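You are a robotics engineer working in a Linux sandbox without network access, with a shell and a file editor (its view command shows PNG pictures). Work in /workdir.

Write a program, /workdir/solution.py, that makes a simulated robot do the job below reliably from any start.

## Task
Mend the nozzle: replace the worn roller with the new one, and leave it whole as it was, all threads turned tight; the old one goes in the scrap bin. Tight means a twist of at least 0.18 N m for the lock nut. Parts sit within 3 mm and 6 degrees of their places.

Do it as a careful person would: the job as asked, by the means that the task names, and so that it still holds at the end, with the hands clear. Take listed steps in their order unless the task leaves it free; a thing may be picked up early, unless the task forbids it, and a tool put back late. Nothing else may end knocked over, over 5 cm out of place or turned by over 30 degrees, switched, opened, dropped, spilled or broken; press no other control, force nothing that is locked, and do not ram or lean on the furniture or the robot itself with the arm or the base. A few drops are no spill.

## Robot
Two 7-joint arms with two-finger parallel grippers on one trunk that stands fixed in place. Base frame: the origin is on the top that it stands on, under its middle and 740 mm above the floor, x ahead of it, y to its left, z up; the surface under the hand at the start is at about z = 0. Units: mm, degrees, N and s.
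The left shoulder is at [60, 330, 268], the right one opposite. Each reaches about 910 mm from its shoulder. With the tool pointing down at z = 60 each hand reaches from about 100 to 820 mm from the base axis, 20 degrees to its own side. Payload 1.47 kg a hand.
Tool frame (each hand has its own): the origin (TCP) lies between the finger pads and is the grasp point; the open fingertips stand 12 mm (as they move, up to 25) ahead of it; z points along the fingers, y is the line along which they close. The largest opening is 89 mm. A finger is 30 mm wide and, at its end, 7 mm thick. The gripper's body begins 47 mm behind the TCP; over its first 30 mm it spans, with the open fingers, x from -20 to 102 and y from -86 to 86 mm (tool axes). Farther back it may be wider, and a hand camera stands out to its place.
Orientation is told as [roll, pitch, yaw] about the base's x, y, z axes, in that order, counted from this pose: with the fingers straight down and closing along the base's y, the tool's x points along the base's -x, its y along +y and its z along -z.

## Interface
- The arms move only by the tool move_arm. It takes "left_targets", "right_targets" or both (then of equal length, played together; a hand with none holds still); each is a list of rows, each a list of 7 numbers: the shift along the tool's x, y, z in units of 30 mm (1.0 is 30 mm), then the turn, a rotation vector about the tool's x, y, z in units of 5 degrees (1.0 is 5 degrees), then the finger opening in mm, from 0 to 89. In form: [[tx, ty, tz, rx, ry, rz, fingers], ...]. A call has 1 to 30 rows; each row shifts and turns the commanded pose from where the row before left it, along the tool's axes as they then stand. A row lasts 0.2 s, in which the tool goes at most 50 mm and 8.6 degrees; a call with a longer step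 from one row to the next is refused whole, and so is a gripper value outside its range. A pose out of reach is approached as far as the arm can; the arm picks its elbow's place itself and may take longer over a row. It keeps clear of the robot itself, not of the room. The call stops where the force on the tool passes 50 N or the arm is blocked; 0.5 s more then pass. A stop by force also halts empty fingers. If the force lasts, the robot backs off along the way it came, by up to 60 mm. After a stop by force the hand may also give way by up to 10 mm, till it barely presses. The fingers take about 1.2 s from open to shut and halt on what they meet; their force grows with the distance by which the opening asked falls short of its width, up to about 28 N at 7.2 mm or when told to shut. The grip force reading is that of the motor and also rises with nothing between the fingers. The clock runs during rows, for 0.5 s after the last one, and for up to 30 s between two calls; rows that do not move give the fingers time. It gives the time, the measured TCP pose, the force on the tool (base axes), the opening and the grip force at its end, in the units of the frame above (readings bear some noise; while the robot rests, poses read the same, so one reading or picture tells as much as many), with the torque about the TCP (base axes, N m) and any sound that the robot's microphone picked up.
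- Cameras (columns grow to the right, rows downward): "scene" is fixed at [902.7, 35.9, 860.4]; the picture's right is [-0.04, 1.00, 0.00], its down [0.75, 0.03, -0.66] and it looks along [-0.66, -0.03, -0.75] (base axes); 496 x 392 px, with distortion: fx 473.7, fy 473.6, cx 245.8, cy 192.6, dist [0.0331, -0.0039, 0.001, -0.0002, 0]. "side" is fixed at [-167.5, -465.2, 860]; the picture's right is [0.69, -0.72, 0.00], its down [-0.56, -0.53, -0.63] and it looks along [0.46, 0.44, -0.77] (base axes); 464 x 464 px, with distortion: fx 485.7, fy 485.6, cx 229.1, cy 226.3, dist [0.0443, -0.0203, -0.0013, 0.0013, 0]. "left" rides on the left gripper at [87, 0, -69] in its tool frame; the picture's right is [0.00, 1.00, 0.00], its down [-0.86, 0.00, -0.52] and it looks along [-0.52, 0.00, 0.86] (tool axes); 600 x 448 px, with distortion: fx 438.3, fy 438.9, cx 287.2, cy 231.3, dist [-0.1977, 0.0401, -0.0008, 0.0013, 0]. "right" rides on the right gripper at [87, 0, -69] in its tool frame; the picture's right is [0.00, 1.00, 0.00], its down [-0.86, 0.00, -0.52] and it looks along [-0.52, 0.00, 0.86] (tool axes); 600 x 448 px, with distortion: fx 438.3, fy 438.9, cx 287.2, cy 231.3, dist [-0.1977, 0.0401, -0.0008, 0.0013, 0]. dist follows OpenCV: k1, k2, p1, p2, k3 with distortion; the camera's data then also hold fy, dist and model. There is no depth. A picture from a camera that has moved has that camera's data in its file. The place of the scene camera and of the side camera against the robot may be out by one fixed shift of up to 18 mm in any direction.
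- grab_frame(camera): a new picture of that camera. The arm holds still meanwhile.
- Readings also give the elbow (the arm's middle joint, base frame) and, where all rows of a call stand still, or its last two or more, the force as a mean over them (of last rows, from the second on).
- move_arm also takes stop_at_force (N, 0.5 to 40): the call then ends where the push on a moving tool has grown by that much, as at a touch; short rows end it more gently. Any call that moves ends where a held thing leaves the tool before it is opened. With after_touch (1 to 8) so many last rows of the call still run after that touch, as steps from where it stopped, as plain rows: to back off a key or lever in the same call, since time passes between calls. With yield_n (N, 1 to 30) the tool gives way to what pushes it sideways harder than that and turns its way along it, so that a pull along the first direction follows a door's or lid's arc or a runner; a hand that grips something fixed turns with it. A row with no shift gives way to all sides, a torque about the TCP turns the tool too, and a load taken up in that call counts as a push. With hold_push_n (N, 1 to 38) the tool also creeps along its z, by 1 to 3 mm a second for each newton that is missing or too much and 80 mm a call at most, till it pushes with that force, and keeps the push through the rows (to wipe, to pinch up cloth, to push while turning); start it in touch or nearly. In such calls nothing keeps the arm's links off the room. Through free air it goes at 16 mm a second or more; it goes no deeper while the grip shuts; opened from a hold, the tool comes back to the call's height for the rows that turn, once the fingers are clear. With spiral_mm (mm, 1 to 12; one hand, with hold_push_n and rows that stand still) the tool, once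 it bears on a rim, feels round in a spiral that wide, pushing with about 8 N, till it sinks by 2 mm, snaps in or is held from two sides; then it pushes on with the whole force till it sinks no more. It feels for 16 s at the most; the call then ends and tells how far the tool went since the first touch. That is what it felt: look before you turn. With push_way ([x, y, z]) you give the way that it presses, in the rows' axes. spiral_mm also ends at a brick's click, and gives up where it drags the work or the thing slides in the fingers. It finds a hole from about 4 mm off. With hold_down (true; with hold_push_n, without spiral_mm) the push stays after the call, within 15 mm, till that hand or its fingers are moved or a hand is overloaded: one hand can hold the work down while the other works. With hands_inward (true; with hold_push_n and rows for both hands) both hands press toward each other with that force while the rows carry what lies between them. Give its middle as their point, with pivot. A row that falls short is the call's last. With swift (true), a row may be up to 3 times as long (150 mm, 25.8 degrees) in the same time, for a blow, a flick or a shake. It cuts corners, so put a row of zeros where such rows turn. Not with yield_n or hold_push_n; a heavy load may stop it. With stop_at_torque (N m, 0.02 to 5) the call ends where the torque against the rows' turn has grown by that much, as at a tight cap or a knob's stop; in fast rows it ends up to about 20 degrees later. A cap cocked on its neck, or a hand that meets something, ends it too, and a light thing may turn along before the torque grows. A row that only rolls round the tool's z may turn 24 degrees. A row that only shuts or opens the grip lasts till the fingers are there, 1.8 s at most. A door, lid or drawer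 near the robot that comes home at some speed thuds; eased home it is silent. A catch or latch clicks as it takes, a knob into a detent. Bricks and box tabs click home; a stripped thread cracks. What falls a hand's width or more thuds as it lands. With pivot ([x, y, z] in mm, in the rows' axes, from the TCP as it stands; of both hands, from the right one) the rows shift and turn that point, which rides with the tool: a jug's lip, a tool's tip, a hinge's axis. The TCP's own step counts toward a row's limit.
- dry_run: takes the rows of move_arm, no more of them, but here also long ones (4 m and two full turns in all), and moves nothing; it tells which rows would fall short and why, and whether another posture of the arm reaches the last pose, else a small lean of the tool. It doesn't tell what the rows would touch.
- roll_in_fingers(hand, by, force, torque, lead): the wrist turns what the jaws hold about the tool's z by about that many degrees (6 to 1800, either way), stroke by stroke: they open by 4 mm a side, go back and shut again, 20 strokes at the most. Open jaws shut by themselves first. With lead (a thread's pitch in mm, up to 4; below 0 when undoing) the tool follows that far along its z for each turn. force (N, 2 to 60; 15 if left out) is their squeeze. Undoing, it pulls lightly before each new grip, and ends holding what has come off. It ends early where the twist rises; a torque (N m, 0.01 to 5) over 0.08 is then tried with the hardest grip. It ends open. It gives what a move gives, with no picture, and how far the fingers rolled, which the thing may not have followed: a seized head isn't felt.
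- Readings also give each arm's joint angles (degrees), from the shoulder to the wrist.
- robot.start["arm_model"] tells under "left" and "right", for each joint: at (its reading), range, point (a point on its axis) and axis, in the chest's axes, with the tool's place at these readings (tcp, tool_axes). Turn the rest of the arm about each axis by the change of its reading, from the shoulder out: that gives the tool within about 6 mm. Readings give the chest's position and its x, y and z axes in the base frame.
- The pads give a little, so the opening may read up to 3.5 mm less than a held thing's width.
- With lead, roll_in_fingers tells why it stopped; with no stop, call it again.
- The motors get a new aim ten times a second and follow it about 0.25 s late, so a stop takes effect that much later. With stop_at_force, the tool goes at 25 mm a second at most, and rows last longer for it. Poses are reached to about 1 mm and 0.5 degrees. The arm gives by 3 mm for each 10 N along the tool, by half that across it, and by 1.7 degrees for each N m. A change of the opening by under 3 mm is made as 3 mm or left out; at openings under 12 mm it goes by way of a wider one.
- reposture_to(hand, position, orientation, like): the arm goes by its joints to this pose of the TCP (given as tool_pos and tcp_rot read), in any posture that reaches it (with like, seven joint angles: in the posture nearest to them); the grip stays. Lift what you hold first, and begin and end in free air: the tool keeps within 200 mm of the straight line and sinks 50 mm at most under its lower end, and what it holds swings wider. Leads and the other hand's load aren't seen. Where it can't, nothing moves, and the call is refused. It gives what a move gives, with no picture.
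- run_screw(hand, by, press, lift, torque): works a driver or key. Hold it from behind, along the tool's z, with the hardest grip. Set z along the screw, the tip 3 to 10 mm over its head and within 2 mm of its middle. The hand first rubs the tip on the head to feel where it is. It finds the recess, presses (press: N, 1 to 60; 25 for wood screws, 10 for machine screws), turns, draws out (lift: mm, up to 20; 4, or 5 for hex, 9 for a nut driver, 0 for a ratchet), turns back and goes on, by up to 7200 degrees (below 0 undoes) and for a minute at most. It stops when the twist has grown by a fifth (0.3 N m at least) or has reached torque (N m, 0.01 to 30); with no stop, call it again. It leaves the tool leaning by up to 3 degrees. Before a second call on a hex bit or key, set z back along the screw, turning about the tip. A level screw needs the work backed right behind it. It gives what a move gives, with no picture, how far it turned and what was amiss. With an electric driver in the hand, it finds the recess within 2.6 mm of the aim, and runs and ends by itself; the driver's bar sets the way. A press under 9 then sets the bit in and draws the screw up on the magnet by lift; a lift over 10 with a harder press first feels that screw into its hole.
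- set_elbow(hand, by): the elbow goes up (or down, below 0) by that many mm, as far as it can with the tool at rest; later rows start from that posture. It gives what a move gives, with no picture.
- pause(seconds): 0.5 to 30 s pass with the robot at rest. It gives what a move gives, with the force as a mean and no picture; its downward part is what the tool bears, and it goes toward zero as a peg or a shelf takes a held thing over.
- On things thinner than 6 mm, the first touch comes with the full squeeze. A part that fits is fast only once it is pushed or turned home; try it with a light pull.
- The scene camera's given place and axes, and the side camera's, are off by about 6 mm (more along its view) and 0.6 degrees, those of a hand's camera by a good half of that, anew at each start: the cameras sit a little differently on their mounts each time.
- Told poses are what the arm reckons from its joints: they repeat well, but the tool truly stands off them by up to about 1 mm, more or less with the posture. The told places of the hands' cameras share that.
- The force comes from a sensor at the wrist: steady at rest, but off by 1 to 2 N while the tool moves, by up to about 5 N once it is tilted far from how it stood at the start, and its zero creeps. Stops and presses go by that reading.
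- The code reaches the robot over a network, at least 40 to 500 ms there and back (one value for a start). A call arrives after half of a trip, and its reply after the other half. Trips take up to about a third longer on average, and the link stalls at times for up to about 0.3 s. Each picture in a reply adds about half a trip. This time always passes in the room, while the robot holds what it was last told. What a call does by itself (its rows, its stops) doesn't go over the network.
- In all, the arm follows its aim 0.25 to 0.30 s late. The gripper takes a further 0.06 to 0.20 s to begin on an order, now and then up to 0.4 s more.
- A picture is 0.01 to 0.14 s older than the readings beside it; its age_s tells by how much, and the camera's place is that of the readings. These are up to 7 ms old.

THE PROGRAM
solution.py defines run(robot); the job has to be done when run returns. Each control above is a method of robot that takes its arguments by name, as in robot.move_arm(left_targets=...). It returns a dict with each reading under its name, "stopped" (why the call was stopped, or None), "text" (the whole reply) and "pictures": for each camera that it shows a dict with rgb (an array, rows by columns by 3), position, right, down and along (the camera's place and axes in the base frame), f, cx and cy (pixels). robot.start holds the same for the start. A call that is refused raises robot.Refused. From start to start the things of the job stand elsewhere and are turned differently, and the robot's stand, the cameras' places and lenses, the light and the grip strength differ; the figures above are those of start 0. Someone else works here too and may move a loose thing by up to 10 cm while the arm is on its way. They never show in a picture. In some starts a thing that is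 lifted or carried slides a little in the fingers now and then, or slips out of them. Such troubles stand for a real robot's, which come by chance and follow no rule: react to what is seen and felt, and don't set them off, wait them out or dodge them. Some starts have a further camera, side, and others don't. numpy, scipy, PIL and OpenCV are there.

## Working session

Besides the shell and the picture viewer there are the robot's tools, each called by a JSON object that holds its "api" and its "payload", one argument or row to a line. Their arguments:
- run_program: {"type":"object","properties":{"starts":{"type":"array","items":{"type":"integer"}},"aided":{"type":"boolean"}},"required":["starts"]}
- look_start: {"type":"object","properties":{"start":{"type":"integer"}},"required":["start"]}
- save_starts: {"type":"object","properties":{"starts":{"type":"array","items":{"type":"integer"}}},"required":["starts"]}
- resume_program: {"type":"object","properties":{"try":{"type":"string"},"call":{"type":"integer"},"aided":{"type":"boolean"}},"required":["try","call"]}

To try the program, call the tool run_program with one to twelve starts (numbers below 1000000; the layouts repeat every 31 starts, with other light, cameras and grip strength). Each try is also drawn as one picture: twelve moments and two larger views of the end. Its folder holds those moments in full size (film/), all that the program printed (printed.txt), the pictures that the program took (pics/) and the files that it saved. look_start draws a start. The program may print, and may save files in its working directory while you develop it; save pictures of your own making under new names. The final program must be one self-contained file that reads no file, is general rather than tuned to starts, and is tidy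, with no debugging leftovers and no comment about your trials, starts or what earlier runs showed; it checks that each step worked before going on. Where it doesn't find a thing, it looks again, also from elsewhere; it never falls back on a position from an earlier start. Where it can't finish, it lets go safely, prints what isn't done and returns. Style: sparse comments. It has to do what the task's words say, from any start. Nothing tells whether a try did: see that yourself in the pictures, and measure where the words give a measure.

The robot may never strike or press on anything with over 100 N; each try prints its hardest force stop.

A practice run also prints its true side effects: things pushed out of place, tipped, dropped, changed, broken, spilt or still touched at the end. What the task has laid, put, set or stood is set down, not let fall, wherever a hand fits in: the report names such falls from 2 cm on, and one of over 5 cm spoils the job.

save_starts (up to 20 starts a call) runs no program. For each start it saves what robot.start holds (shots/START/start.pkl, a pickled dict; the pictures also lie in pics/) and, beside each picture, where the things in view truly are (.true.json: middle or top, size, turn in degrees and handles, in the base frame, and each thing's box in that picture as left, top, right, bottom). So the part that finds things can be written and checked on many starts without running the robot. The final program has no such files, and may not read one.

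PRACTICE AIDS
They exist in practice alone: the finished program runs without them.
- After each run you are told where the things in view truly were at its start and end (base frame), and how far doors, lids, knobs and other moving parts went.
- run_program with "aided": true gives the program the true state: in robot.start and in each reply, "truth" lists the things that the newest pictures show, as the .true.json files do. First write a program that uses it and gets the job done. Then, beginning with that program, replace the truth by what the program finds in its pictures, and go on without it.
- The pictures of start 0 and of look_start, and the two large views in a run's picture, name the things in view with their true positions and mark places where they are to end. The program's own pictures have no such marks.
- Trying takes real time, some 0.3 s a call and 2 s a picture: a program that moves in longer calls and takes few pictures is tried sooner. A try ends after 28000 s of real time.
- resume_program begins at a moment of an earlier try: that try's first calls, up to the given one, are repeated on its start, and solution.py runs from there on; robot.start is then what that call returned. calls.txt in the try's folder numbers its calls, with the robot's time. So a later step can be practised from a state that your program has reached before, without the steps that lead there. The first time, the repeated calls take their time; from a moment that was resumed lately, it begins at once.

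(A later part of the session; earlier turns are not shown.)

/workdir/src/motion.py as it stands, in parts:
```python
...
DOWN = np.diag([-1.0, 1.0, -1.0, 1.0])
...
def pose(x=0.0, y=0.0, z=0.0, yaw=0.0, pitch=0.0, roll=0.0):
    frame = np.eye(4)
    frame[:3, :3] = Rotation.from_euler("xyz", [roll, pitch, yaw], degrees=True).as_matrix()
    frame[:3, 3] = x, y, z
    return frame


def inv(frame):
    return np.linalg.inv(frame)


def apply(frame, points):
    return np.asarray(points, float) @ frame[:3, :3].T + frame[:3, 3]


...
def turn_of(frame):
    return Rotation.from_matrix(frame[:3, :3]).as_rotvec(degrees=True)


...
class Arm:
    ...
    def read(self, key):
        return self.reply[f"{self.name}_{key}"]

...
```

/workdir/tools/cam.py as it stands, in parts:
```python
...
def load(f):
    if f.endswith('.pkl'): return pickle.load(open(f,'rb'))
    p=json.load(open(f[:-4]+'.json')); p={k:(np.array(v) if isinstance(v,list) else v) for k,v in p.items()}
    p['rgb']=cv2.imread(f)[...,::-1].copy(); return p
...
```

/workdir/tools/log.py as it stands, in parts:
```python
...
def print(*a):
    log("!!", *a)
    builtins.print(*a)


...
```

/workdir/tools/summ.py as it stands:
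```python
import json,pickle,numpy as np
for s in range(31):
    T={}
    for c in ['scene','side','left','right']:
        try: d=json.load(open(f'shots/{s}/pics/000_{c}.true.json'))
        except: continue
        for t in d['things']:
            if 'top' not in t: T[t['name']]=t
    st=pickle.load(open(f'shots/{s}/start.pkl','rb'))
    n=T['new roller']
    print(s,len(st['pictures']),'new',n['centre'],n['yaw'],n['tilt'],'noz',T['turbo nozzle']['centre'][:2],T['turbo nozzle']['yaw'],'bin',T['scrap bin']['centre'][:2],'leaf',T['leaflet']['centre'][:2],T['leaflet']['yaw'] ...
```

```bash
cd /workdir; ls runs | tail -15; for s in 3 4; do echo "--- $s"; grep -n -A60 "== putting back" runs/026_start$s/log.txt | cut -c1-200 | head -70; done; cat shots/3/pics/000_scene.true.json | head -c 2500
```

```text
023_start9
024_start17
025_start9
026_start1
026_start10
026_start13
026_start17
026_start2
026_start27
026_start3
026_start4
026_start5
026_start6
026_start8
026_start9
--- 3
68:== putting back the sole plate 611.8 call 317
69-loc lock nut <386.4 57.4 11.8 / 1.2 -0.6 14.4> 0.9
70-hover lock nut (-1.6 -0.8 -0) 0.97
71-pick lock nut [r t638 p 380.6 58.5 32.1 F -1 0 -0 T -0.05 -0.08 0.01 w36.1] 31.81
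72-slip [r t645 p 369.8 -42.9 107.7 F -0 0 -0 T 0 -0.05 0 w0.0 STOP] stopped in row 4 (right hand): the held thing left the tool; the commanded pose is now the measured one
73-!! Setback: the lock nut slipped out of the fingers.
74-unseen lock nut [r t649 p 354.7 -18.1 215.7 F -0 1 0 T -0.08 -0.05 -0.01 w80.3]
75-unseen lock nut [r t652 p 389 -18.4 215.9 F -1 -0 0 T 0.03 -0.12 -0.01 w88.9]
76-unseen lock nut [r t656 p 338.9 -47.2 215.3 F -0 0 0 T -0.05 -0.02 0.01 w88.9]
77-unseen lock nut [r t661 p 405.3 -47.2 215.1 F -1 0 0 T -0.01 -0.09 0 w88.9]
78-elbow [r t679 p 300.6 -494 398.4 F -0 0 0 T -0.04 -0.06 0 w88.9] (-92 -415 509) (20.1 -44.2 -31.1 118.1 -21.3 100.6 -7.5)
79-unseen lock nut [r t684 p 306.5 -170.9 205.6 F -0 0 0 T -0.01 -0.07 -0.01 w88.9]
80-unseen lock nut [r t686 p 274.2 -170.8 205.3 F -0 1 0 T -0.11 -0.06 -0.01 w88.9]
81-unseen lock nut [r t690 p 323.5 -199.6 205.9 F -1 0 0 T -0.06 -0.12 0 w88.9]
82-unseen lock nut [r t695 p 257.8 -199.3 206 F -0 1 1 T -0.07 -0.03 0 w88.9]
83-!! Setback: the lock nut is not to be seen.
84-unseen lock nut [r t719 p 306 -170.3 204.1 F 0 0 0 T -0.04 -0.01 0 w88.9]
85-unseen lock nut [r t721 p 272.9 -170.1 205.6 F 0 0 -0 T -0.04 0.01 0 w88.9]
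86-unseen lock nut [r t725 p 323.2 -199 205.4 F -1 0 0 T 0 -0.1 0 w88.9]
87-unseen lock nut [r t728 p 306.4 -227.3 206 F -0 0 -0 T 0 -0.07 0.01 w88.9]
88-unseen lock nut [r t750 p 305.2 -170 203.7 F -0 0 0 T -0.02 -0.02 -0.01 w88.9]
89-unseen lock nut [r t752 p 272.6 -170.1 205.1 F -0 0 0 T -0.03 -0.07 -0.01 w88.9]
90-unseen lock nut [r t756 p 322.7 -199.2 205.1 F -0 0 0 T 0.01 -0.06 -0.01 w88.9]
91-unseen lock nut [r t762 p 256.4 -198.8 204.6 F -0 0 0 T -0.05 -0.05 0 w88.9]
92-!! Setback: the lock nut is not to be seen.
93-unseen lock nut [r t786 p 307.2 -169.5 203.8 F -0 0 0 T -0.01 -0.07 0 w88.9]
94-unseen lock nut [r t789 p 274.2 -169.7 206.4 F -0 0 1 T -0.04 -0.02 0 w88.9]
95-unseen lock nut [r t792 p 324.2 -198.9 205.9 F -1 0 0 T -0.04 -0.09 -0.01 w88.9]
96-unseen lock nut [r t795 p 307.3 -228.1 206.4 F -1 0 -0 T -0.04 -0.15 0.02 w88.9]
97-unseen lock nut [r t817 p 307.9 -170.1 205.5 F -0 -0 0 T 0.03 -0.05 -0.01 w88.9]
98-unseen lock nut [r t820 p 272.5 -170.4 205.5 F -0 1 0 T -0.09 -0.03 -0.01 w88.9]
99-unseen lock nut [r t824 p 322.4 -199.2 205.7 F -1 1 0 T -0.08 -0.11 -0.01 w88.9]
100-unseen lock nut [r t830 p 256.4 -199.1 205.5 F -0 0 0 T -0.03 -0.02 0 w88.9]
101-!! Setback: the lock nut is not to be seen.
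102-unseen lock nut [r t856 p 309.1 -171.2 205.2 F -0 0 0 T -0.03 -0.06 -0.01 w88.9]
103-unseen lock nut [r t859 p 272.7 -170.5 204.6 F -0 1 0 T -0.11 -0.04 -0.01 w88.9]
104-unseen lock nut [r t863 p 322.6 -199.7 204.9 F -0 0 0 T 0.01 -0.05 0 w88.9]
105-unseen lock nut [r t865 p 305.7 -228.5 205.2 F -1 0 -0 T -0.01 -0.11 0.02 w88.9]
106-unseen lock nut [r t887 p 306.2 -169.8 204.4 F -1 0 0 T -0.03 -0.11 -0.03 w88.9]
107-unseen lock nut [r t890 p 273.7 -170.4 206.1 F -1 1 0 T -0.07 -0.13 -0.02 w88.9]
108-unseen lock nut [r t894 p 323.7 -198.9 206 F -1 0 0 T 0 -0.11 0 w88.9]
109-unseen lock nut [r t896 p 306.9 -227.9 206.3 F -1 0 1 T -0.02 -0.13 0.01 w88.9]
110-!! Setback: the lock nut is not to be seen.
111-unseen lock nut [r t919 p 307.5 -170.8 204.7 F -1 0 0 T -0.05 -0.09 -0.03 w88.9]
112-unseen lock nut [r t921 p 273.6 -171.2 206 F -1 0 0 T -0.05 -0.07 -0.02 w88.9]
113-unseen lock nut [r t925 p 323.5 -198.9 205.5 F -1 0 0 T -0.03 -0.07 0 w88.9]
114-unseen lock nut [r t927 p 307.1 -227.8 205.3 F -1 0 -0 T -0.01 -0.11 0.01 w88.9]
115-unseen lock nut [r t951 p 308.8 -170.1 206.9 F -0 -0 0 T 0.01 -0.06 -0.03 w88.9]
116-unseen lock nut [r t954 p 273.2 -170.2 205.7 F -0 1 0 T -0.08 -0.03 -0.01 w88.9]
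117-unseen lock nut [r t958 p 323.8 -199.2 205.3 F -1 0 0 T 0 -0.07 -0.02 w88.9]
118-unseen lock nut [r t964 p 255.8 -199.1 205 F -0 0 -0 T -0.05 -0.02 0 w88.9]
119-!! Setback: the lock nut is not to be seen.
120-unseen lock nut [r t989 p 285 -163.2 205 F -1 0 0 T 0 -0.07 -0.03 w88.9]
121-unseen lock nut [r t992 p 307 -186.3 203.5 F -0 -0 0 T 0.05 -0.05 -0.01 w88.9]
122-unseen lock nut [r t996 p 251.3 -171.8 203.4 F -0 0 0 T -0.07 -0.05 -0.01 w88.9]
123-unseen lock nut [r t1002 p 298.2 -218.7 203.4 F -1 0 0 T -0.01 -0.08 0.01 w88.9]
124-unseen lock nut [r t1025 p 281.8 -163.5 203.8 F -1 0 0 T -0.03 -0.07 -0.02 w88.9]
125-unseen lock nut [r t1028 p 306.3 -187.8 204.9 F -0 -0 0 T 0.04 -0.07 -0.01 w88.9]
126-unseen lock nut [r t1032 p 250.4 -172.3 205.1 F -0 0 0 T -0.06 -0.05 -0.01 w88.9]
127-unseen lock nut [r t1037 p 296.9 -219.8 205 F -1 0 -0 T -0.04 -0.17 0 w88.9]
128-!! Setback: the lock nut is not to be seen.
--- 4
83:== putting back the sole plate 728 call 334
84-loc lock nut <371.8 -116.4 10.9 / -1.1 0.5 44.6> 0.94
85-hover lock nut (0.2 -0.2 0.4) 1
86-pick lock nut [r t751 p 372.1 -111.2 31.1 F -0 0 -0 T -0.03 -0.06 0.02 w36.4] 30.91
87-held lock nut <0.5 0.3 -0.6 / -0 -0.2 0> 0.54
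88-stud (1.7 -0.1) 1
89-set 3.12 [r t765 p 353.8 -0.9 78.5 F -1 0 0 T -0.08 -0.07 0.01 w26.0 STOP]
90-spiral -1.53 [r t773 p 353.6 -1 73.8 F -1 -0 6 T -0.11 -0.11 -0.01 w26.0 STOP]
91-hover lock nut (-0.1 -0.3 -0.5) 0.99
92-twists 7 0.01 (-0.6 -1.7 0.4 0.3 -0.8 1.3)
93-twists 11 -0.01 (11.1 13.1 14.7 16.5 14.6 22.1 20 19.9 23.7 34.9)
94-loc lock nut <353.6 -5.5 48.6 / -0.3 0.6 -69> 0.97
95-== tightening the right lock nut 945 call 431
96-elbow [l t732 p 300.5 494.8 350.3 F 0 1 0 T -0.19 0.08 -0.01 w88.9] (-96 499 457) (38.9 -58.2 -39.5 125.6 -33.7 103.2 6.7)
97-loc lock nut <384.1 255.4 11.5 / -0.1 -0.6 44.2> 0.93
98-hover lock nut (-0.1 0.4 0.5) 0.88
99-pick lock nut [l t974 p 380.8 259 32.1 F 0 1 0 T -0.24 0.06 -0.02 w35.9] 31.47
100-slip [l t979 p 381.8 259 89.9 F 0 1 0 T -0.21 0.02 -0.03 w0.0 STOP] stopped in row 13 (left hand): the held thing left the tool; the commanded pose is now the measured one
101-!! Setback: the lock nut slipped out of the fingers.
102-loc lock nut <349.5 269.1 5 / -176.6 -2.3 153.7> 0.85
103-hover lock nut (0.2 0.3 0.6) 0.96
104-pick lock nut [l t994 p 354.4 271.6 94.6 F 0 1 1 T -0.22 0.05 -0.02 w35.6 STOP] 26.5
105-!! Setback: the fingers can't get at the lock nut.
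106-unseen lock nut [l t1009 p 282.4 307.7 278.7 F 0 1 0 T -0.21 0.03 0.01 w88.4]
107-elbow [l t1009 p 282.4 307.7 278.7 F 0 1 0 T -0.21 0.03 0.01 w88.4] (-75.9 136.2 448) (-47.6 -60.8 35.5 142.8 23.8 96.5 122.3)
108-unseen lock nut [l t1021 p 282.8 230.7 279.3 F 1 1 0 T -0.24 0.05 0.01 w88.4]
109-elbow [l t1021 p 282.8 230.7 279.3 F 1 1 0 T -0.24 0.05 0.01 w88.4] (83 587.1 416.9) (87.4 -67.4 -41.7 141 -30.2 97.5 -86.8)
110-loc lock nut <349.5 269.1 5 / 179.7 -3.1 -150> 0.81
111-hover lock nut (0 0.3 0.6) 0.97
112-pick lock nut [l t1037 p 353.6 271.5 94.7 F 0 2 1 T -0.24 0.08 -0.01 w35.6 STOP] 26.5
113-!! Setback: the fingers can't get at the lock nut.
114-unseen lock nut [l t1051 p 294.8 323.4 280 F 0 1 0 T -0.22 0.04 0.01 w88.9]
115-elbow [l t1051 p 294.8 323.4 280 F 0 1 0 T -0.22 0.04 0.01 w88.9] (-41.8 100 426.8) (-58.4 -65.4 39.7 141.7 27.7 97.4 99.1)
116-unseen lock nut [l t1062 p 281.7 231.3 277.7 F 0 1 0 T -0.23 0.04 0.01 w88.9]
117-elbow [l t1062 p 281.7 231.3 277.7 F 0 1 0 T -0.23 0.04 0.01 w88.9] (84 589 412.9) (87.5 -68.3 -41.6 141.6 -30.6 97.6 -86.1)
118-elbow [r t1071 p 300.8 -493.9 398.2 F -0 0 0 T 0 -0.03 0.01 w88.9] (-67.2 -525 454) (48.9 -59.2 -38.1 115.6 -35 112.9 11.5)
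119-unseen lock nut [l t1083 p 288.9 -29.3 204 F 0 1 0 T -0.23 0.01 -0.02 w88.9]
120-unseen lock nut [l t1086 p 260.6 -13.3 206 F 1 1 0 T -0.24 0.06 0.01 w88.9]
121-unseen lock nut [l t1092 p 317.4 -14.4 205.1 F 0 1 0 T -0.22 0.05 -0.04 w88.9]
122-unseen lock nut [l t1095 p 316.9 19.6 205.7 F 0 1 0 T -0.24 0.05 -0.04 w88.9]
123-!! Setback: the lock nut is not to be seen.
124-unseen lock nut [l t1109 p 290.8 -29.3 204.5 F 1 1 0 T -0.23 0.06 -0.03 w88.9]
125-unseen lock nut [l t1113 p 260.1 -13.7 204.9 F 1 1 0 T -0.22 0.07 0 w88.9]
126-unseen lock nut [l t1118 p 318.3 -13.7 205.1 F 0 1 0 T -0.2 0.01 -0.04 w88.9]
127-unseen lock nut [l t1120 p 317.8 19.3 205.6 F 0 1 0 T -0.22 0.06 -0.04 w88.9]
128-elbow [l t1124 p 300.4 494.7 350.5 F 1 1 0 T -0.22 0.06 -0.01 w88.9] (-103.9 411.8 502) (17.7 -46.4 -32.2 127.3 -22.7 94.2 -7.7)
129-unseen lock nut [l t1137 p 290.9 -30 206.4 F 1 1 0 T -0.24 0.07 -0.03 w88.9]
130-unseen lock nut [l t1140 p 260.1 -13.4 205.5 F 1 1 0 T -0.21 0.07 0.01 w88.9]
131-unseen lock nut [l t1145 p 318.1 -13.5 205.3 F 1 1 0 T -0.19 0.15 -0.05 w88.9]
132-unseen lock nut [l t1148 p 318.2 19.3 206 F 1 1 0 T -0.19 0.07 -0.03 w88.9]
133-!! Setback: the lock nut is not to be seen.
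134-unseen lock nut [l t1163 p 290.3 -29 206.3 F 1 1 0 T -0.22 0.07 -0.04 w88.9]
135-unseen lock nut [l t1167 p 258.8 -13.8 204.8 F 0 1 0 T -0.2 0.06 0 w88.9]
136-unseen lock nut [l t1172 p 317.2 -14.4 205.2 F 1 1 0 T -0.22 0.06 -0.05 w88.9]
137-unseen lock nut [l t1175 p 317 19.5 205.4 F 0 1 0 T -0.2 0.04 -0.04 w88.9]
138-elbow [l t1179 p 299.9 494.4 349.8 F 1 2 0 T -0.26 0.08 -0.02 w88.9] (-105.1 460 478.8) (29.6 -52.7 -37 126.7 -28.8 98.5 0.6)
139-unseen lock nut [l t1192 p 286.1 -28.8 202.3 F 1 1 0 T -0.21 0.08 -0.02 w88.9]
140-unseen lock nut [l t1195 p 259.1 -12.2 204.9 F 1 1 0 T -0.21 0.06 0 w88.9]
141-unseen lock nut [l t1199 p 317.5 -12.5 205.2 F 0 2 1 T -0.24 0 -0.04 w88.9]
142-unseen lock nut [l t1202 p 317.6 20.9 204.5 F 1 1 0 T -0.23 0.08 -0.04 w88.9]
143-!! Setback: the lock nut is not to be seen.
{"time_s": 0.0, "things": [{"name": "new roller", "centre": [146.0, -141.0, 20.0], "size": [231.0, 40.0, 40.0], "yaw": -101.0, "tilt": 0, "foot_top_z": [0.0, 40.0], "box": [223, 228, 333, 287]}, {"name": "sole plate", "centre": [306.0, -130.0, 45.0], "size": [248.0, 130.0, 21.0], "yaw": -90.0, "tilt": 0, "foot_top_z": [34.0, 55.0], "box": [173, 164, 294, 249]}, {"name": "lock nut", "centre": [352.0, -54.0, 46.0], "size": [25.0, 25.0, 18.0], "yaw": -90.0, "tilt": 0, "foot_top_z": [37.0, 54.0], "box": [180, 195, 192, 208]}, {"name": "lock nut", "centre": [352.0, -206.0, 46.0], "size": [25.0, 25.0, 18.0], "yaw": -90.0, "tilt": 0, "foot_top_z": [37.0, 54.0], "box": [239, 164, 252, 176]}, {"name": "worn roller", "centre": [284.0, -130.0, 36.0], "size": [231.0, 40.0, 40.0], "yaw": -90.0, "tilt": 0, "foot_top_z": [16.0, 56.0], "box": [191, 180, 279, 234]}, {"name": "scrap bin", "top": [265.0, 195.0, 8.0], "size": [250.0, 100.0], "yaw": -90.0}, {"name": "leaflet", "centre":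 [592.0, -260.0, 133.0], "size": [420.0, 193.0, 265.0], "yaw": -79.0, "tilt": 0, "foot_top_z": [0.0, 265.0], "box": [117, -9, 290, 180]}, {"name": "turbo nozzle", "centre": [338.0, -130.0, 31.0], "size": [248.0, 187.0, 45.0], "yaw": -90.0, "tilt": 0, "foot_top_z": [8.0, 53.0], "box": [164, 158, 293, 258]}, {"name": "scrap bin", "centre": [265.0, 195.0, 35.0], "size": [290.0, 140.0, 70.0], "yaw": -90.0, "tilt": 0, "foot_top_z": [0.0, 70.0], "box": [-1, 225, 185, 339]}]}
```

```bash
cd /workdir; grep -h "^spot" runs/026_start*/log.txt | cut -c1-120 | head -60; grep -h "^park sole" runs/026_start*/log.txt | cut -c1-200; python3 tools/summ.py | cut -c1-170
```

```text
spot sole plate <202 20 -34 / 0 0 0> 127.69
spot lock nut <308 -152 12.1 / 0 0 0> 105.11
spot lock nut <388 204 12.1 / 0 0 0> 114.34
spot new roller <296 -420 20 / 0 0 0> 182.66
spot sole plate <206 -80 -34 / 0 0 0> 124.43
spot lock nut <352 -264 12.1 / 0 0 0> 107.22
spot lock nut <388 104 12.1 / 0 0 0> 114.41
spot sole plate <202 -32 -34 / 0 0 0> 127.68
spot lock nut <304 -204 12.1 / 0 0 0> 108.67
spot lock nut <388 156 12.1 / 0 0 0> 116.05
spot new roller <196 -508 20 / 0 0 90> 667.4
spot sole plate <202 20 -34 / 0 0 0> 127.42
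spot lock nut <308 -152 12.1 / 0 0 0> 105.31
spot lock nut <384 204 12.1 / 0 0 0> 112.8
spot sole plate <202 -128 -34 / 0 0 0> 128.19
spot lock nut <352 -316 12.1 / 0 0 0> 110.6
spot lock nut <388 56 12.1 / 0 0 0> 115.16
spot sole plate <202 136 -34 / 0 0 0> 131.63
spot lock nut <312 0 12.1 / 0 0 0> 101.21
spot lock nut <384 356 12.1 / 0 0 0> 115.57
spot sole plate <366 -404 -34 / 0 0 0> 276.12
spot lock nut <384 56 12.1 / 0 0 0> 264.47
spot lock nut <392 132 12.1 / 0 0 0> 190.63
spot sole plate <206 72 -34 / 0 0 0> 124.41
spot lock nut <372 -116 12.1 / 0 0 0> 112.09
spot lock nut <384 256 12.1 / 0 0 0> 114.11
spot sole plate <206 92 -34 / 0 0 0> 126.32
spot lock nut <308 -100 12.1 / 0 0 0> 103.68
spot lock nut <384 256 12.1 / 0 0 0> 114.55
spot sole plate <202 -32 -34 / 0 0 0> 127.64
spot lock nut <308 -204 12.1 / 0 0 0> 107.25
spot lock nut <392 156 12.1 / 0 0 0> 117.21
spot sole plate <206 -132 -34 / 0 0 0> 124.64
spot lock nut <352 -316 12.1 / 0 0 0> 109.93
spot lock nut <384 56 12.1 / 0 0 0> 114.45
spot sole plate <178 64 -34 / 0 0 0> 1955.21
spot sole plate <68 246 -34 / 0 0 90> 3.4004e+07
spot sole plate <68 246 -34 / 0 0 90> 3.4004e+07
spot sole plate <256 478 -34 / 0 0 90> 487.57
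spot new roller <328 -404 20 / 0 0 90> 2142.55
spot sole plate <202 68 -34 / 0 0 0> 127.98
spot lock nut <308 -100 12.1 / 0 0 0> 103.31
spot lock nut <380 256 12.1 / 0 0 0> 114.03
spot new roller <388 -288 20 / 0 0 0> 91.17
park sole plate 1.93 [l t377 p 202.5 18.6 32.5 F -0 0 -1 T -0.05 -0.08 0.04 w14.1 STOP] <202 20 -34 / 0 0 0>
park sole plate 7.68 [r t483 p 206.3 -80 39.1 F -1 0 3 T 0.01 -0.05 0.05 w14.1 STOP] <206 -80 -34 / 0 0 0>
park sole plate 0.91 [r t419 p 201.9 -32.7 31.9 F -0 0 1 T 0.23 -0.02 -0.01 w14.0 STOP] <202 -32 -34 / 0 0 0>
park sole plate -0.34 [l t390 p 202.2 19.8 31 F -0 -0 -1 T 0.05 -0.11 0 w14.0 STOP] <202 20 -34 / 0 0 0>
park sole plate -0.31 [r t432 p 202.1 -126.5 30.9 F -0 0 0 T -0.12 0.13 -0.04 w13.9 STOP] <202 -128 -34 / 0 0 0>
park sole plate -0.42 [l t420 p 202.6 136.2 30.7 F -1 1 2 T 0.34 -0.07 0.07 w14.0 STOP] <202 136 -34 / 0 0 0>
park sole plate 0.21 [r t413 p 365.3 -404 31.4 F -1 0 1 T -0.17 -0.05 -0.07 w14.1 STOP] <366 -404 -34 / 0 0 0>
park sole plate 7.55 [l t458 p 206.7 72.3 39.1 F 0 0 0 T -0.18 0 -0.03 w14.0 STOP] <206 72 -34 / 0 0 0>
park sole plate 8.63 [l t388 p 206.3 92.9 39.9 F -0 -0 1 T -0.1 -0.11 0 w14.0 STOP] <206 92 -34 / 0 0 0>
park sole plate 0.91 [r t382 p 201.8 -32 31.7 F 0 0 -1 T 0 -0.03 0.02 w13.9 STOP] <202 -32 -34 / 0 0 0>
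park sole plate 9.07 [r t404 p 206.4 -131.7 40.1 F -0 0 -1 T 0.01 -0.08 0.01 w13.9 STOP] <206 -132 -34 / 0 0 0>
park sole plate 69.97 [r t411 p 178 64.2 101 F -0 0 0 T -0.01 -0.06 0.01 w13.9 STOP] <178 64 -34 / 0 0 0>
park sole plate -4.51 [l t488 p 256.3 477.9 29.6 F -0 -0 -1 T 0.04 -0.06 0.01 w13.9] <256 478 -34 / 0 0 90>
park sole plate -0.1 [l t442 p 202.3 68.4 30.9 F 0 0 -1 T -0.05 0 0.01 w14.1 STOP] <202 68 -34 / 0 0 0>
0 4 new [277.0, -348.0, 23.0] 124.0 3 noz [339.0, 20.0] -90.0 bin [265.0, 345.0] leaf [581.0, 81.0] -100.0 set()
1 4 new [264.0, -239.0, 23.0] 167.0 60 noz [339.0, 20.0] -90.0 bin [265.0, 345.0] leaf [594.0, -78.0] -78.0 set()
2 4 new [171.0, -498.0, 23.0] -141.0 2 noz [339.0, -130.0] -90.0 bin [265.0, 195.0] leaf [613.0, -134.0] -98.0 set()
3 4 new [146.0, -141.0, 20.0] -101.0 0 noz [338.0, -130.0] -90.0 bin [265.0, 195.0] leaf [592.0, -260.0] -79.0 set()
4 4 new [231.0, -198.0, 24.0] 45.0 0 noz [339.0, 70.0] -90.0 bin [265.0, 395.0] leaf [589.0, -41.0] -94.0 set()
5 4 new [154.0, -172.0, 23.0] -36.0 2 noz [339.0, 70.0] -90.0 bin [265.0, 395.0] leaf [567.0, 79.0] -93.0 set()
6 4 new [232.0, -291.0, 24.0] -30.0 0 noz [338.0, -30.0] -90.0 bin [265.0, 295.0] leaf [578.0, -156.0] -89.0 set()
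7 4 new [252.0, -168.0, 24.0] 38.0 3 noz [339.0, 70.0] -90.0 bin [265.0, 395.0] leaf [578.0, 130.0] -96.0 set()
8 4 new [226.0, -470.0, 24.0] 162.0 150 noz [339.0, -130.0] -90.0 bin [265.0, 195.0] leaf [603.0, -71.0] -97.0 set()
9 4 new [297.0, -286.0, 21.0] 102.0 154 noz [339.0, 70.0] -90.0 bin [265.0, 395.0] leaf [581.0, 3.0] -89.0 set()
10 4 new [301.0, -427.0, 22.0] -18.0 2 noz [338.0, -80.0] -90.0 bin [265.0, 245.0] leaf [593.0, -176.0] -87.0 set()
11 4 new [292.0, -359.0, 22.0] -41.0 2 noz [338.0, -30.0] -90.0 bin [265.0, 295.0] leaf [600.0, 0.0] -81.0 set()
12 4 new [203.0, -161.0, 24.0] -8.0 0 noz [339.0, 70.0] -90.0 bin [265.0, 395.0] leaf [608.0, 52.0] -87.0 set()
13 4 new [350.0, -388.0, 21.0] -72.0 60 noz [338.0, -30.0] -90.0 bin [265.0, 295.0] leaf [594.0, 54.0] -79.0 set()
14 4 new [312.0, -261.0, 22.0] -39.0 2 noz [339.0, 70.0] -90.0 bin [265.0, 395.0] leaf [604.0, 14.0] -95.0 set()
15 4 new [266.0, -304.0, 20.0] 85.0 2 noz [339.0, 70.0] -90.0 bin [265.0, 395.0] leaf [571.0, 87.0] -92.0 set()
16 4 new [225.0, -295.0, 24.0] -43.0 0 noz [339.0, 20.0] -90.0 bin [265.0, 345.0] leaf [585.0, -2.0] -93.0 set()
17 4 new [437.0, -265.0, 20.0] 97.0 0 noz [339.0, 20.0] -90.0 bin [265.0, 345.0] leaf [605.0, 22.0] -86.0 set()
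18 4 new [316.0, -445.0, 22.0] -146.0 1 noz [339.0, -130.0] -90.0 bin [265.0, 195.0] leaf [609.0, -150.0] -100.0 set()
19 4 new [292.0, -336.0, 23.0] 31.0 2 noz [338.0, -30.0] -90.0 bin [265.0, 295.0] leaf [574.0, 60.0] -92.0 set()
20 4 new [339.0, -344.0, 22.0] 21.0 1 noz [338.0, -130.0] -90.0 bin [265.0, 195.0] leaf [600.0, -107.0] -85.0 set()
21 4 new [295.0, -324.0, 23.0] -150.0 2 noz [338.0, -30.0] -90.0 bin [265.0, 295.0] leaf [580.0, 48.0] -85.0 set()
22 4 new [260.0, -354.0, 23.0] 146.0 2 noz [338.0, -80.0] -90.0 bin [265.0, 245.0] leaf [569.0, -52.0] -87.0 set()
23 4 new [284.0, -301.0, 23.0] 142.0 2 noz [339.0, 20.0] -90.0 bin [265.0, 345.0] leaf [606.0, 123.0] -100.0 set()
24 4 new [258.0, -277.0, 24.0] 180.0 2 noz [338.0, -30.0] -90.0 bin [265.0, 295.0] leaf [581.0, -65.0] -83.0 set()
25 4 new [267.0, -411.0, 23.0] -24.0 2 noz [338.0, -30.0] -90.0 bin [265.0, 295.0] leaf [633.0, -86.0] -91.0 set()
26 4 new [278.0, -144.0, 20.0] 177.0 27 noz [339.0, 20.0] -90.0 bin [265.0, 345.0] leaf [579.0, 69.0] -89.0 set()
27 4 new [159.0, -163.0, 23.0] -33.0 2 noz [339.0, 170.0] -90.0 bin [265.0, 495.0] leaf [620.0, 129.0] -89.0 set()
28 4 new [276.0, -304.0, 23.0] 34.0 2 noz [338.0, -30.0] -90.0 bin [265.0, 295.0] leaf [558.0, -100.0] -91.0 set()
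29 4 new [366.0, -347.0, 20.0] 114.0 0 noz [338.0, -30.0] -90.0 bin [265.0, 295.0] leaf [584.0, -39.0] -81.0 set()
30 4 new [200.0, -184.0, 24.0] 164.0 0 noz [339.0, 70.0] -90.0 bin [265.0, 395.0] leaf [599.0, 7.0] -101.0 set()
```

```bash
cd /workdir; cat tools/mont.py; python3 - <<'E'
import cv2,numpy as np,pickle
ims=[]
for s in [3,4,8,13,21,28]:
    row=[cv2.resize(cv2.imread(f'shots/{s}/pics/000_{c}.png'),(400,300)) for c in ['left','right']]
    ims.append(np.hstack(row))
cv2.imwrite('/tmp/m.png',np.vstack([np.hstack(ims[i:i+2]) for i in (0,2,4)]))
st=pickle.load(open('shots/3/start.pkl','rb'))
import json
print(json.dumps(st['arm_model']['right'])[:1500])
E
```

```text
import sys,cv2,numpy as np
def mont(files,out,cols=4,w=496,h=392,labels=None):
    ims=[]
    for i,f in enumerate(files):
        im=cv2.imread(f) if isinstance(f,str) else f
        s=min(w/im.shape[1],h/im.shape[0])
        im=cv2.resize(im,None,fx=s,fy=s,interpolation=cv2.INTER_AREA if s<1 else cv2.INTER_CUBIC)
        c=np.zeros((h,w,3),np.uint8); c[:im.shape[0],:im.shape[1]]=im[:h,:w]
        lab=labels[i] if labels else (f[-32:] if isinstance(f,str) else str(i))
        cv2.putText(c,str(lab),(4,14),0,0.45,(0,255,255),1)
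        ims.append(c)
    while len(ims)%cols: ims.append(np.zeros((h,w,3),np.uint8))
    cv2.imwrite(out,np.vstack([np.hstack(ims[i:i+cols]) for i in range(0,len(ims),cols)]))
if __name__=='__main__':
    mont(sys.argv[5:],sys.argv[1],int(sys.argv[2]),int(sys.argv[3]),int(sys.argv[4]))
{"at": [-53.76, -34.52, 42.79, 133.86, 23.51, 74.34, 156.95], "range": [[-175.0, 175.0], [-116.0, 118.0], [-175.0, 175.0], [-3.0, 181.0], [-175.0, 175.0], [-95.0, 178.0], [-175.0, 175.0]], "point": [[60.0, -330.0, 0.0], [60.0, -330.0, 0.0], [-38.2, -196.1, 241.4], [9.4, -200.6, 263.3], [342.3, -309.4, 238.9], [342.3, -309.4, 238.9], [412.1, -339.3, 141.8]], "axis": [[0.0, 0.0, 1.0], [0.8065, 0.5912, 0.0], [-0.3351, 0.4571, 0.8239], [0.261, 0.8853, -0.385], [0.885, -0.3787, -0.2709], [0.3932, 0.9195, -0.0011], [-0.0014, -0.0006, -1.0]], "slides": [false, false, false, false, false, false, false], "tcp": [411.9, -339.4, -8.0], "tool_axes": [[-1.0, 0.0017, 0.0014], [0.0017, 1.0, -0.0006], [-0.0014, -0.0006, -1.0]]}
```

View /tmp/m.png

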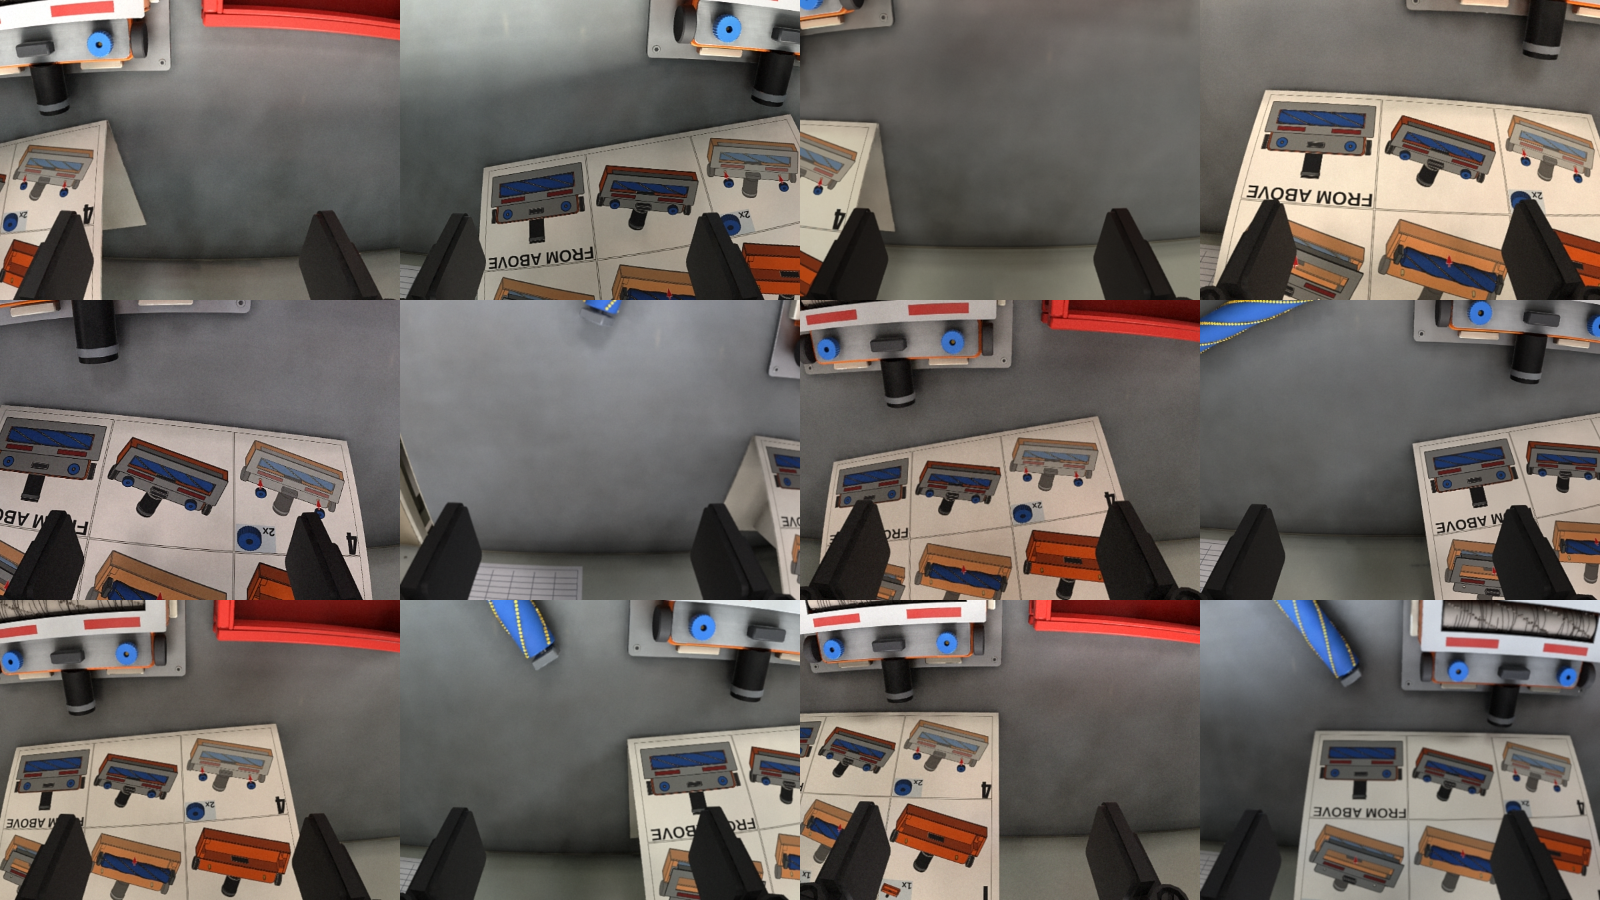

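```bash
cd /workdir; cp -r src /tmp/src_026; cat > tools/ik.py <<'E'
exec(open('/workdir/tools/lib.py').read())
from scipy.optimize import least_squares
st=pickle.load(open('/workdir/shots/0/start.pkl','rb'))
def fk(h,q):
    m=st['arm_model'][h];T=np.eye(4);pts=[]
    for a,p,ax,qi in zip(m['at'],m['point'],m['axis'],q):
        R=np.eye(4);R[:3,:3]=Rotation.from_rotvec(np.array(ax)*(qi-a),degrees=True).as_matrix()
        pts.append(apply(T,p)+[0,0,268]);T=T@pose(*p)@R@pose(*-np.array(p))
    E=np.eye(4);E[:3,:3]=np.array(m['tool_axes']).T;E[:3,3]=m['tcp']
    return pose(z=268)@T@E,np.array(pts)
def ik(h,G,q0):
    r=np.array(st['arm_model'][h]['range'])
    def f(q):
        T,p=fk(h,q);D=inv(G)@T
        return np.r_[D[:3,3],3*turn_of(D),0.003*(q-q0)]
    s=least_squares(f,np.clip(q0,r[:,0]+1,r[:,1]-1),bounds=(r[:,0],r[:,1]),max_nfev=40)
    return s.x,np.linalg.norm(s.fun[:6]),fk(h,s.x)[1]
E
python3 - <<'E'
exec(open('/workdir/tools/ik.py').read())
h='right'
for d in (250,300,350,420,500,600):
  for phi in (90,135,180):
    out=[]
    q=np.array([0,-10,0,130,0,40,0.])
    q,e,p=ik(h,pose(60+d,-330,33,phi)@DOWN,q);q1=q
    for tilt in (-25,0,30,52,68):
        q=q1
        for t in np.linspace(0,tilt,4)[1:]:
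            G=pose(60+d,-330,13,phi,t)@pose(-5,0,20)@DOWN
            q,e,p=ik(h,G,q)
        out.append(f"{tilt}: e{e:.0f} j4 {q[3]:.0f} j6 {q[5]:.0f} wz{p[4][2]:.0f}")
    print(d,phi,' | '.join(out))
print(pose(0,0,0,180,30)@DOWN)
E
```

```text
250 90 -25: e0 j4 166 j6 37 wz278 | 0: e0 j4 173 j6 24 wz280 | 30: e0 j4 166 j6 34 wz271 | 52: e0 j4 155 j6 47 wz225 | 68: e0 j4 145 j6 59 wz174
250 135 -25: e0 j4 154 j6 48 wz283 | 0: e0 j4 172 j6 23 wz280 | 30: e0 j4 181 j6 5 wz264 | 52: e0 j4 179 j6 14 wz233 | 68: e0 j4 172 j6 28 wz184
250 180 -25: e0 j4 149 j6 52 wz285 | 0: e0 j4 172 j6 23 wz280 | 30: e0 j4 178 j6 16 wz251 | 52: e6 j4 179 j6 16 wz122 | 68: e11 j4 164 j6 -4 wz49
300 90 -25: e0 j4 157 j6 38 wz278 | 0: e0 j4 164 j6 23 wz280 | 30: e0 j4 155 j6 43 wz278 | 52: e0 j4 144 j6 68 wz239 | 68: e0 j4 134 j6 83 wz187
300 135 -25: e0 j4 144 j6 50 wz283 | 0: e0 j4 163 j6 23 wz280 | 30: e0 j4 168 j6 17 wz273 | 52: e0 j4 168 j6 51 wz239 | 68: e0 j4 164 j6 115 wz188
300 180 -25: e0 j4 138 j6 55 wz285 | 0: e0 j4 163 j6 23 wz280 | 30: e0 j4 181 j6 -44 wz215 | 52: e4 j4 180 j6 -95 wz210 | 68: e0 j4 173 j6 -95 wz123
350 90 -25: e0 j4 147 j6 39 wz277 | 0: e0 j4 154 j6 25 wz280 | 30: e0 j4 146 j6 44 wz277 | 52: e0 j4 136 j6 65 wz237 | 68: e0 j4 127 j6 79 wz185
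350 135 -25: e0 j4 133 j6 53 wz283 | 0: e0 j4 153 j6 25 wz280 | 30: e0 j4 158 j6 22 wz272 | 52: e0 j4 160 j6 50 wz238 | 68: e0 j4 157 j6 81 wz188
350 180 -25: e0 j4 128 j6 58 wz285 | 0: e0 j4 153 j6 25 wz280 | 30: e0 j4 175 j6 -31 wz209 | 52: e0 j4 173 j6 -89 wz121 | 68: e0 j4 168 j6 -95 wz115
420 90 -25: e0 j4 134 j6 42 wz275 | 0: e0 j4 139 j6 29 wz280 | 30: e0 j4 133 j6 42 wz272 | 52: e0 j4 124 j6 58 wz230 | 68: e0 j4 116 j6 70 wz177
420 135 -25: e0 j4 118 j6 59 wz282 | 0: e0 j4 139 j6 29 wz280 | 30: e0 j4 146 j6 18 wz268 | 52: e0 j4 148 j6 42 wz237 | 68: e0 j4 147 j6 60 wz187
420 180 -25: e0 j4 111 j6 65 wz285 | 0: e0 j4 138 j6 29 wz280 | 30: e0 j4 162 j6 -25 wz209 | 52: e0 j4 164 j6 -74 wz121 | 68: e0 j4 158 j6 -95 wz85
500 90 -25: e0 j4 116 j6 47 wz273 | 0: e0 j4 122 j6 36 wz280 | 30: e0 j4 117 j6 43 wz264 | 52: e0 j4 108 j6 56 wz219 | 68: e0 j4 100 j6 68 wz168
500 135 -25: e0 j4 97 j6 68 wz282 | 0: e0 j4 121 j6 36 wz280 | 30: e0 j4 138 j6 6 wz240 | 52: e0 j4 135 j6 1 wz231 | 68: e0 j4 134 j6 13 wz186
500 180 -25: e0 j4 88 j6 75 wz285 | 0: e0 j4 121 j6 35 wz280 | 30: e0 j4 146 j6 -17 wz209 | 52: e0 j4 151 j6 -60 wz121 | 68: e0 j4 145 j6 -88 wz47
600 90 -25: e0 j4 91 j6 54 wz268 | 0: e0 j4 95 j6 46 wz280 | 30: e0 j4 91 j6 52 wz259 | 52: e0 j4 81 j6 65 wz212 | 68: e0 j4 70 j6 77 wz159
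600 135 -25: e0 j4 59 j6 82 wz279 | 0: e0 j4 94 j6 46 wz280 | 30: e0 j4 116 j6 14 wz235 | 52: e0 j4 119 j6 5 wz212 | 68: e0 j4 116 j6 17 wz181
600 180 -25: e0 j4 25 j6 103 wz285 | 0: e0 j4 94 j6 46 wz280 | 30: e0 j4 122 j6 -5 wz216 | 52: e0 j4 133 j6 -46 wz122 | 68: e0 j4 129 j6 -72 wz47
[[ 0.87 -0.    0.5   0.  ]
 [-0.   -1.   -0.    0.  ]
 [ 0.5   0.   -0.87  0.  ]
 [ 0.    0.    0.    1.  ]]
```

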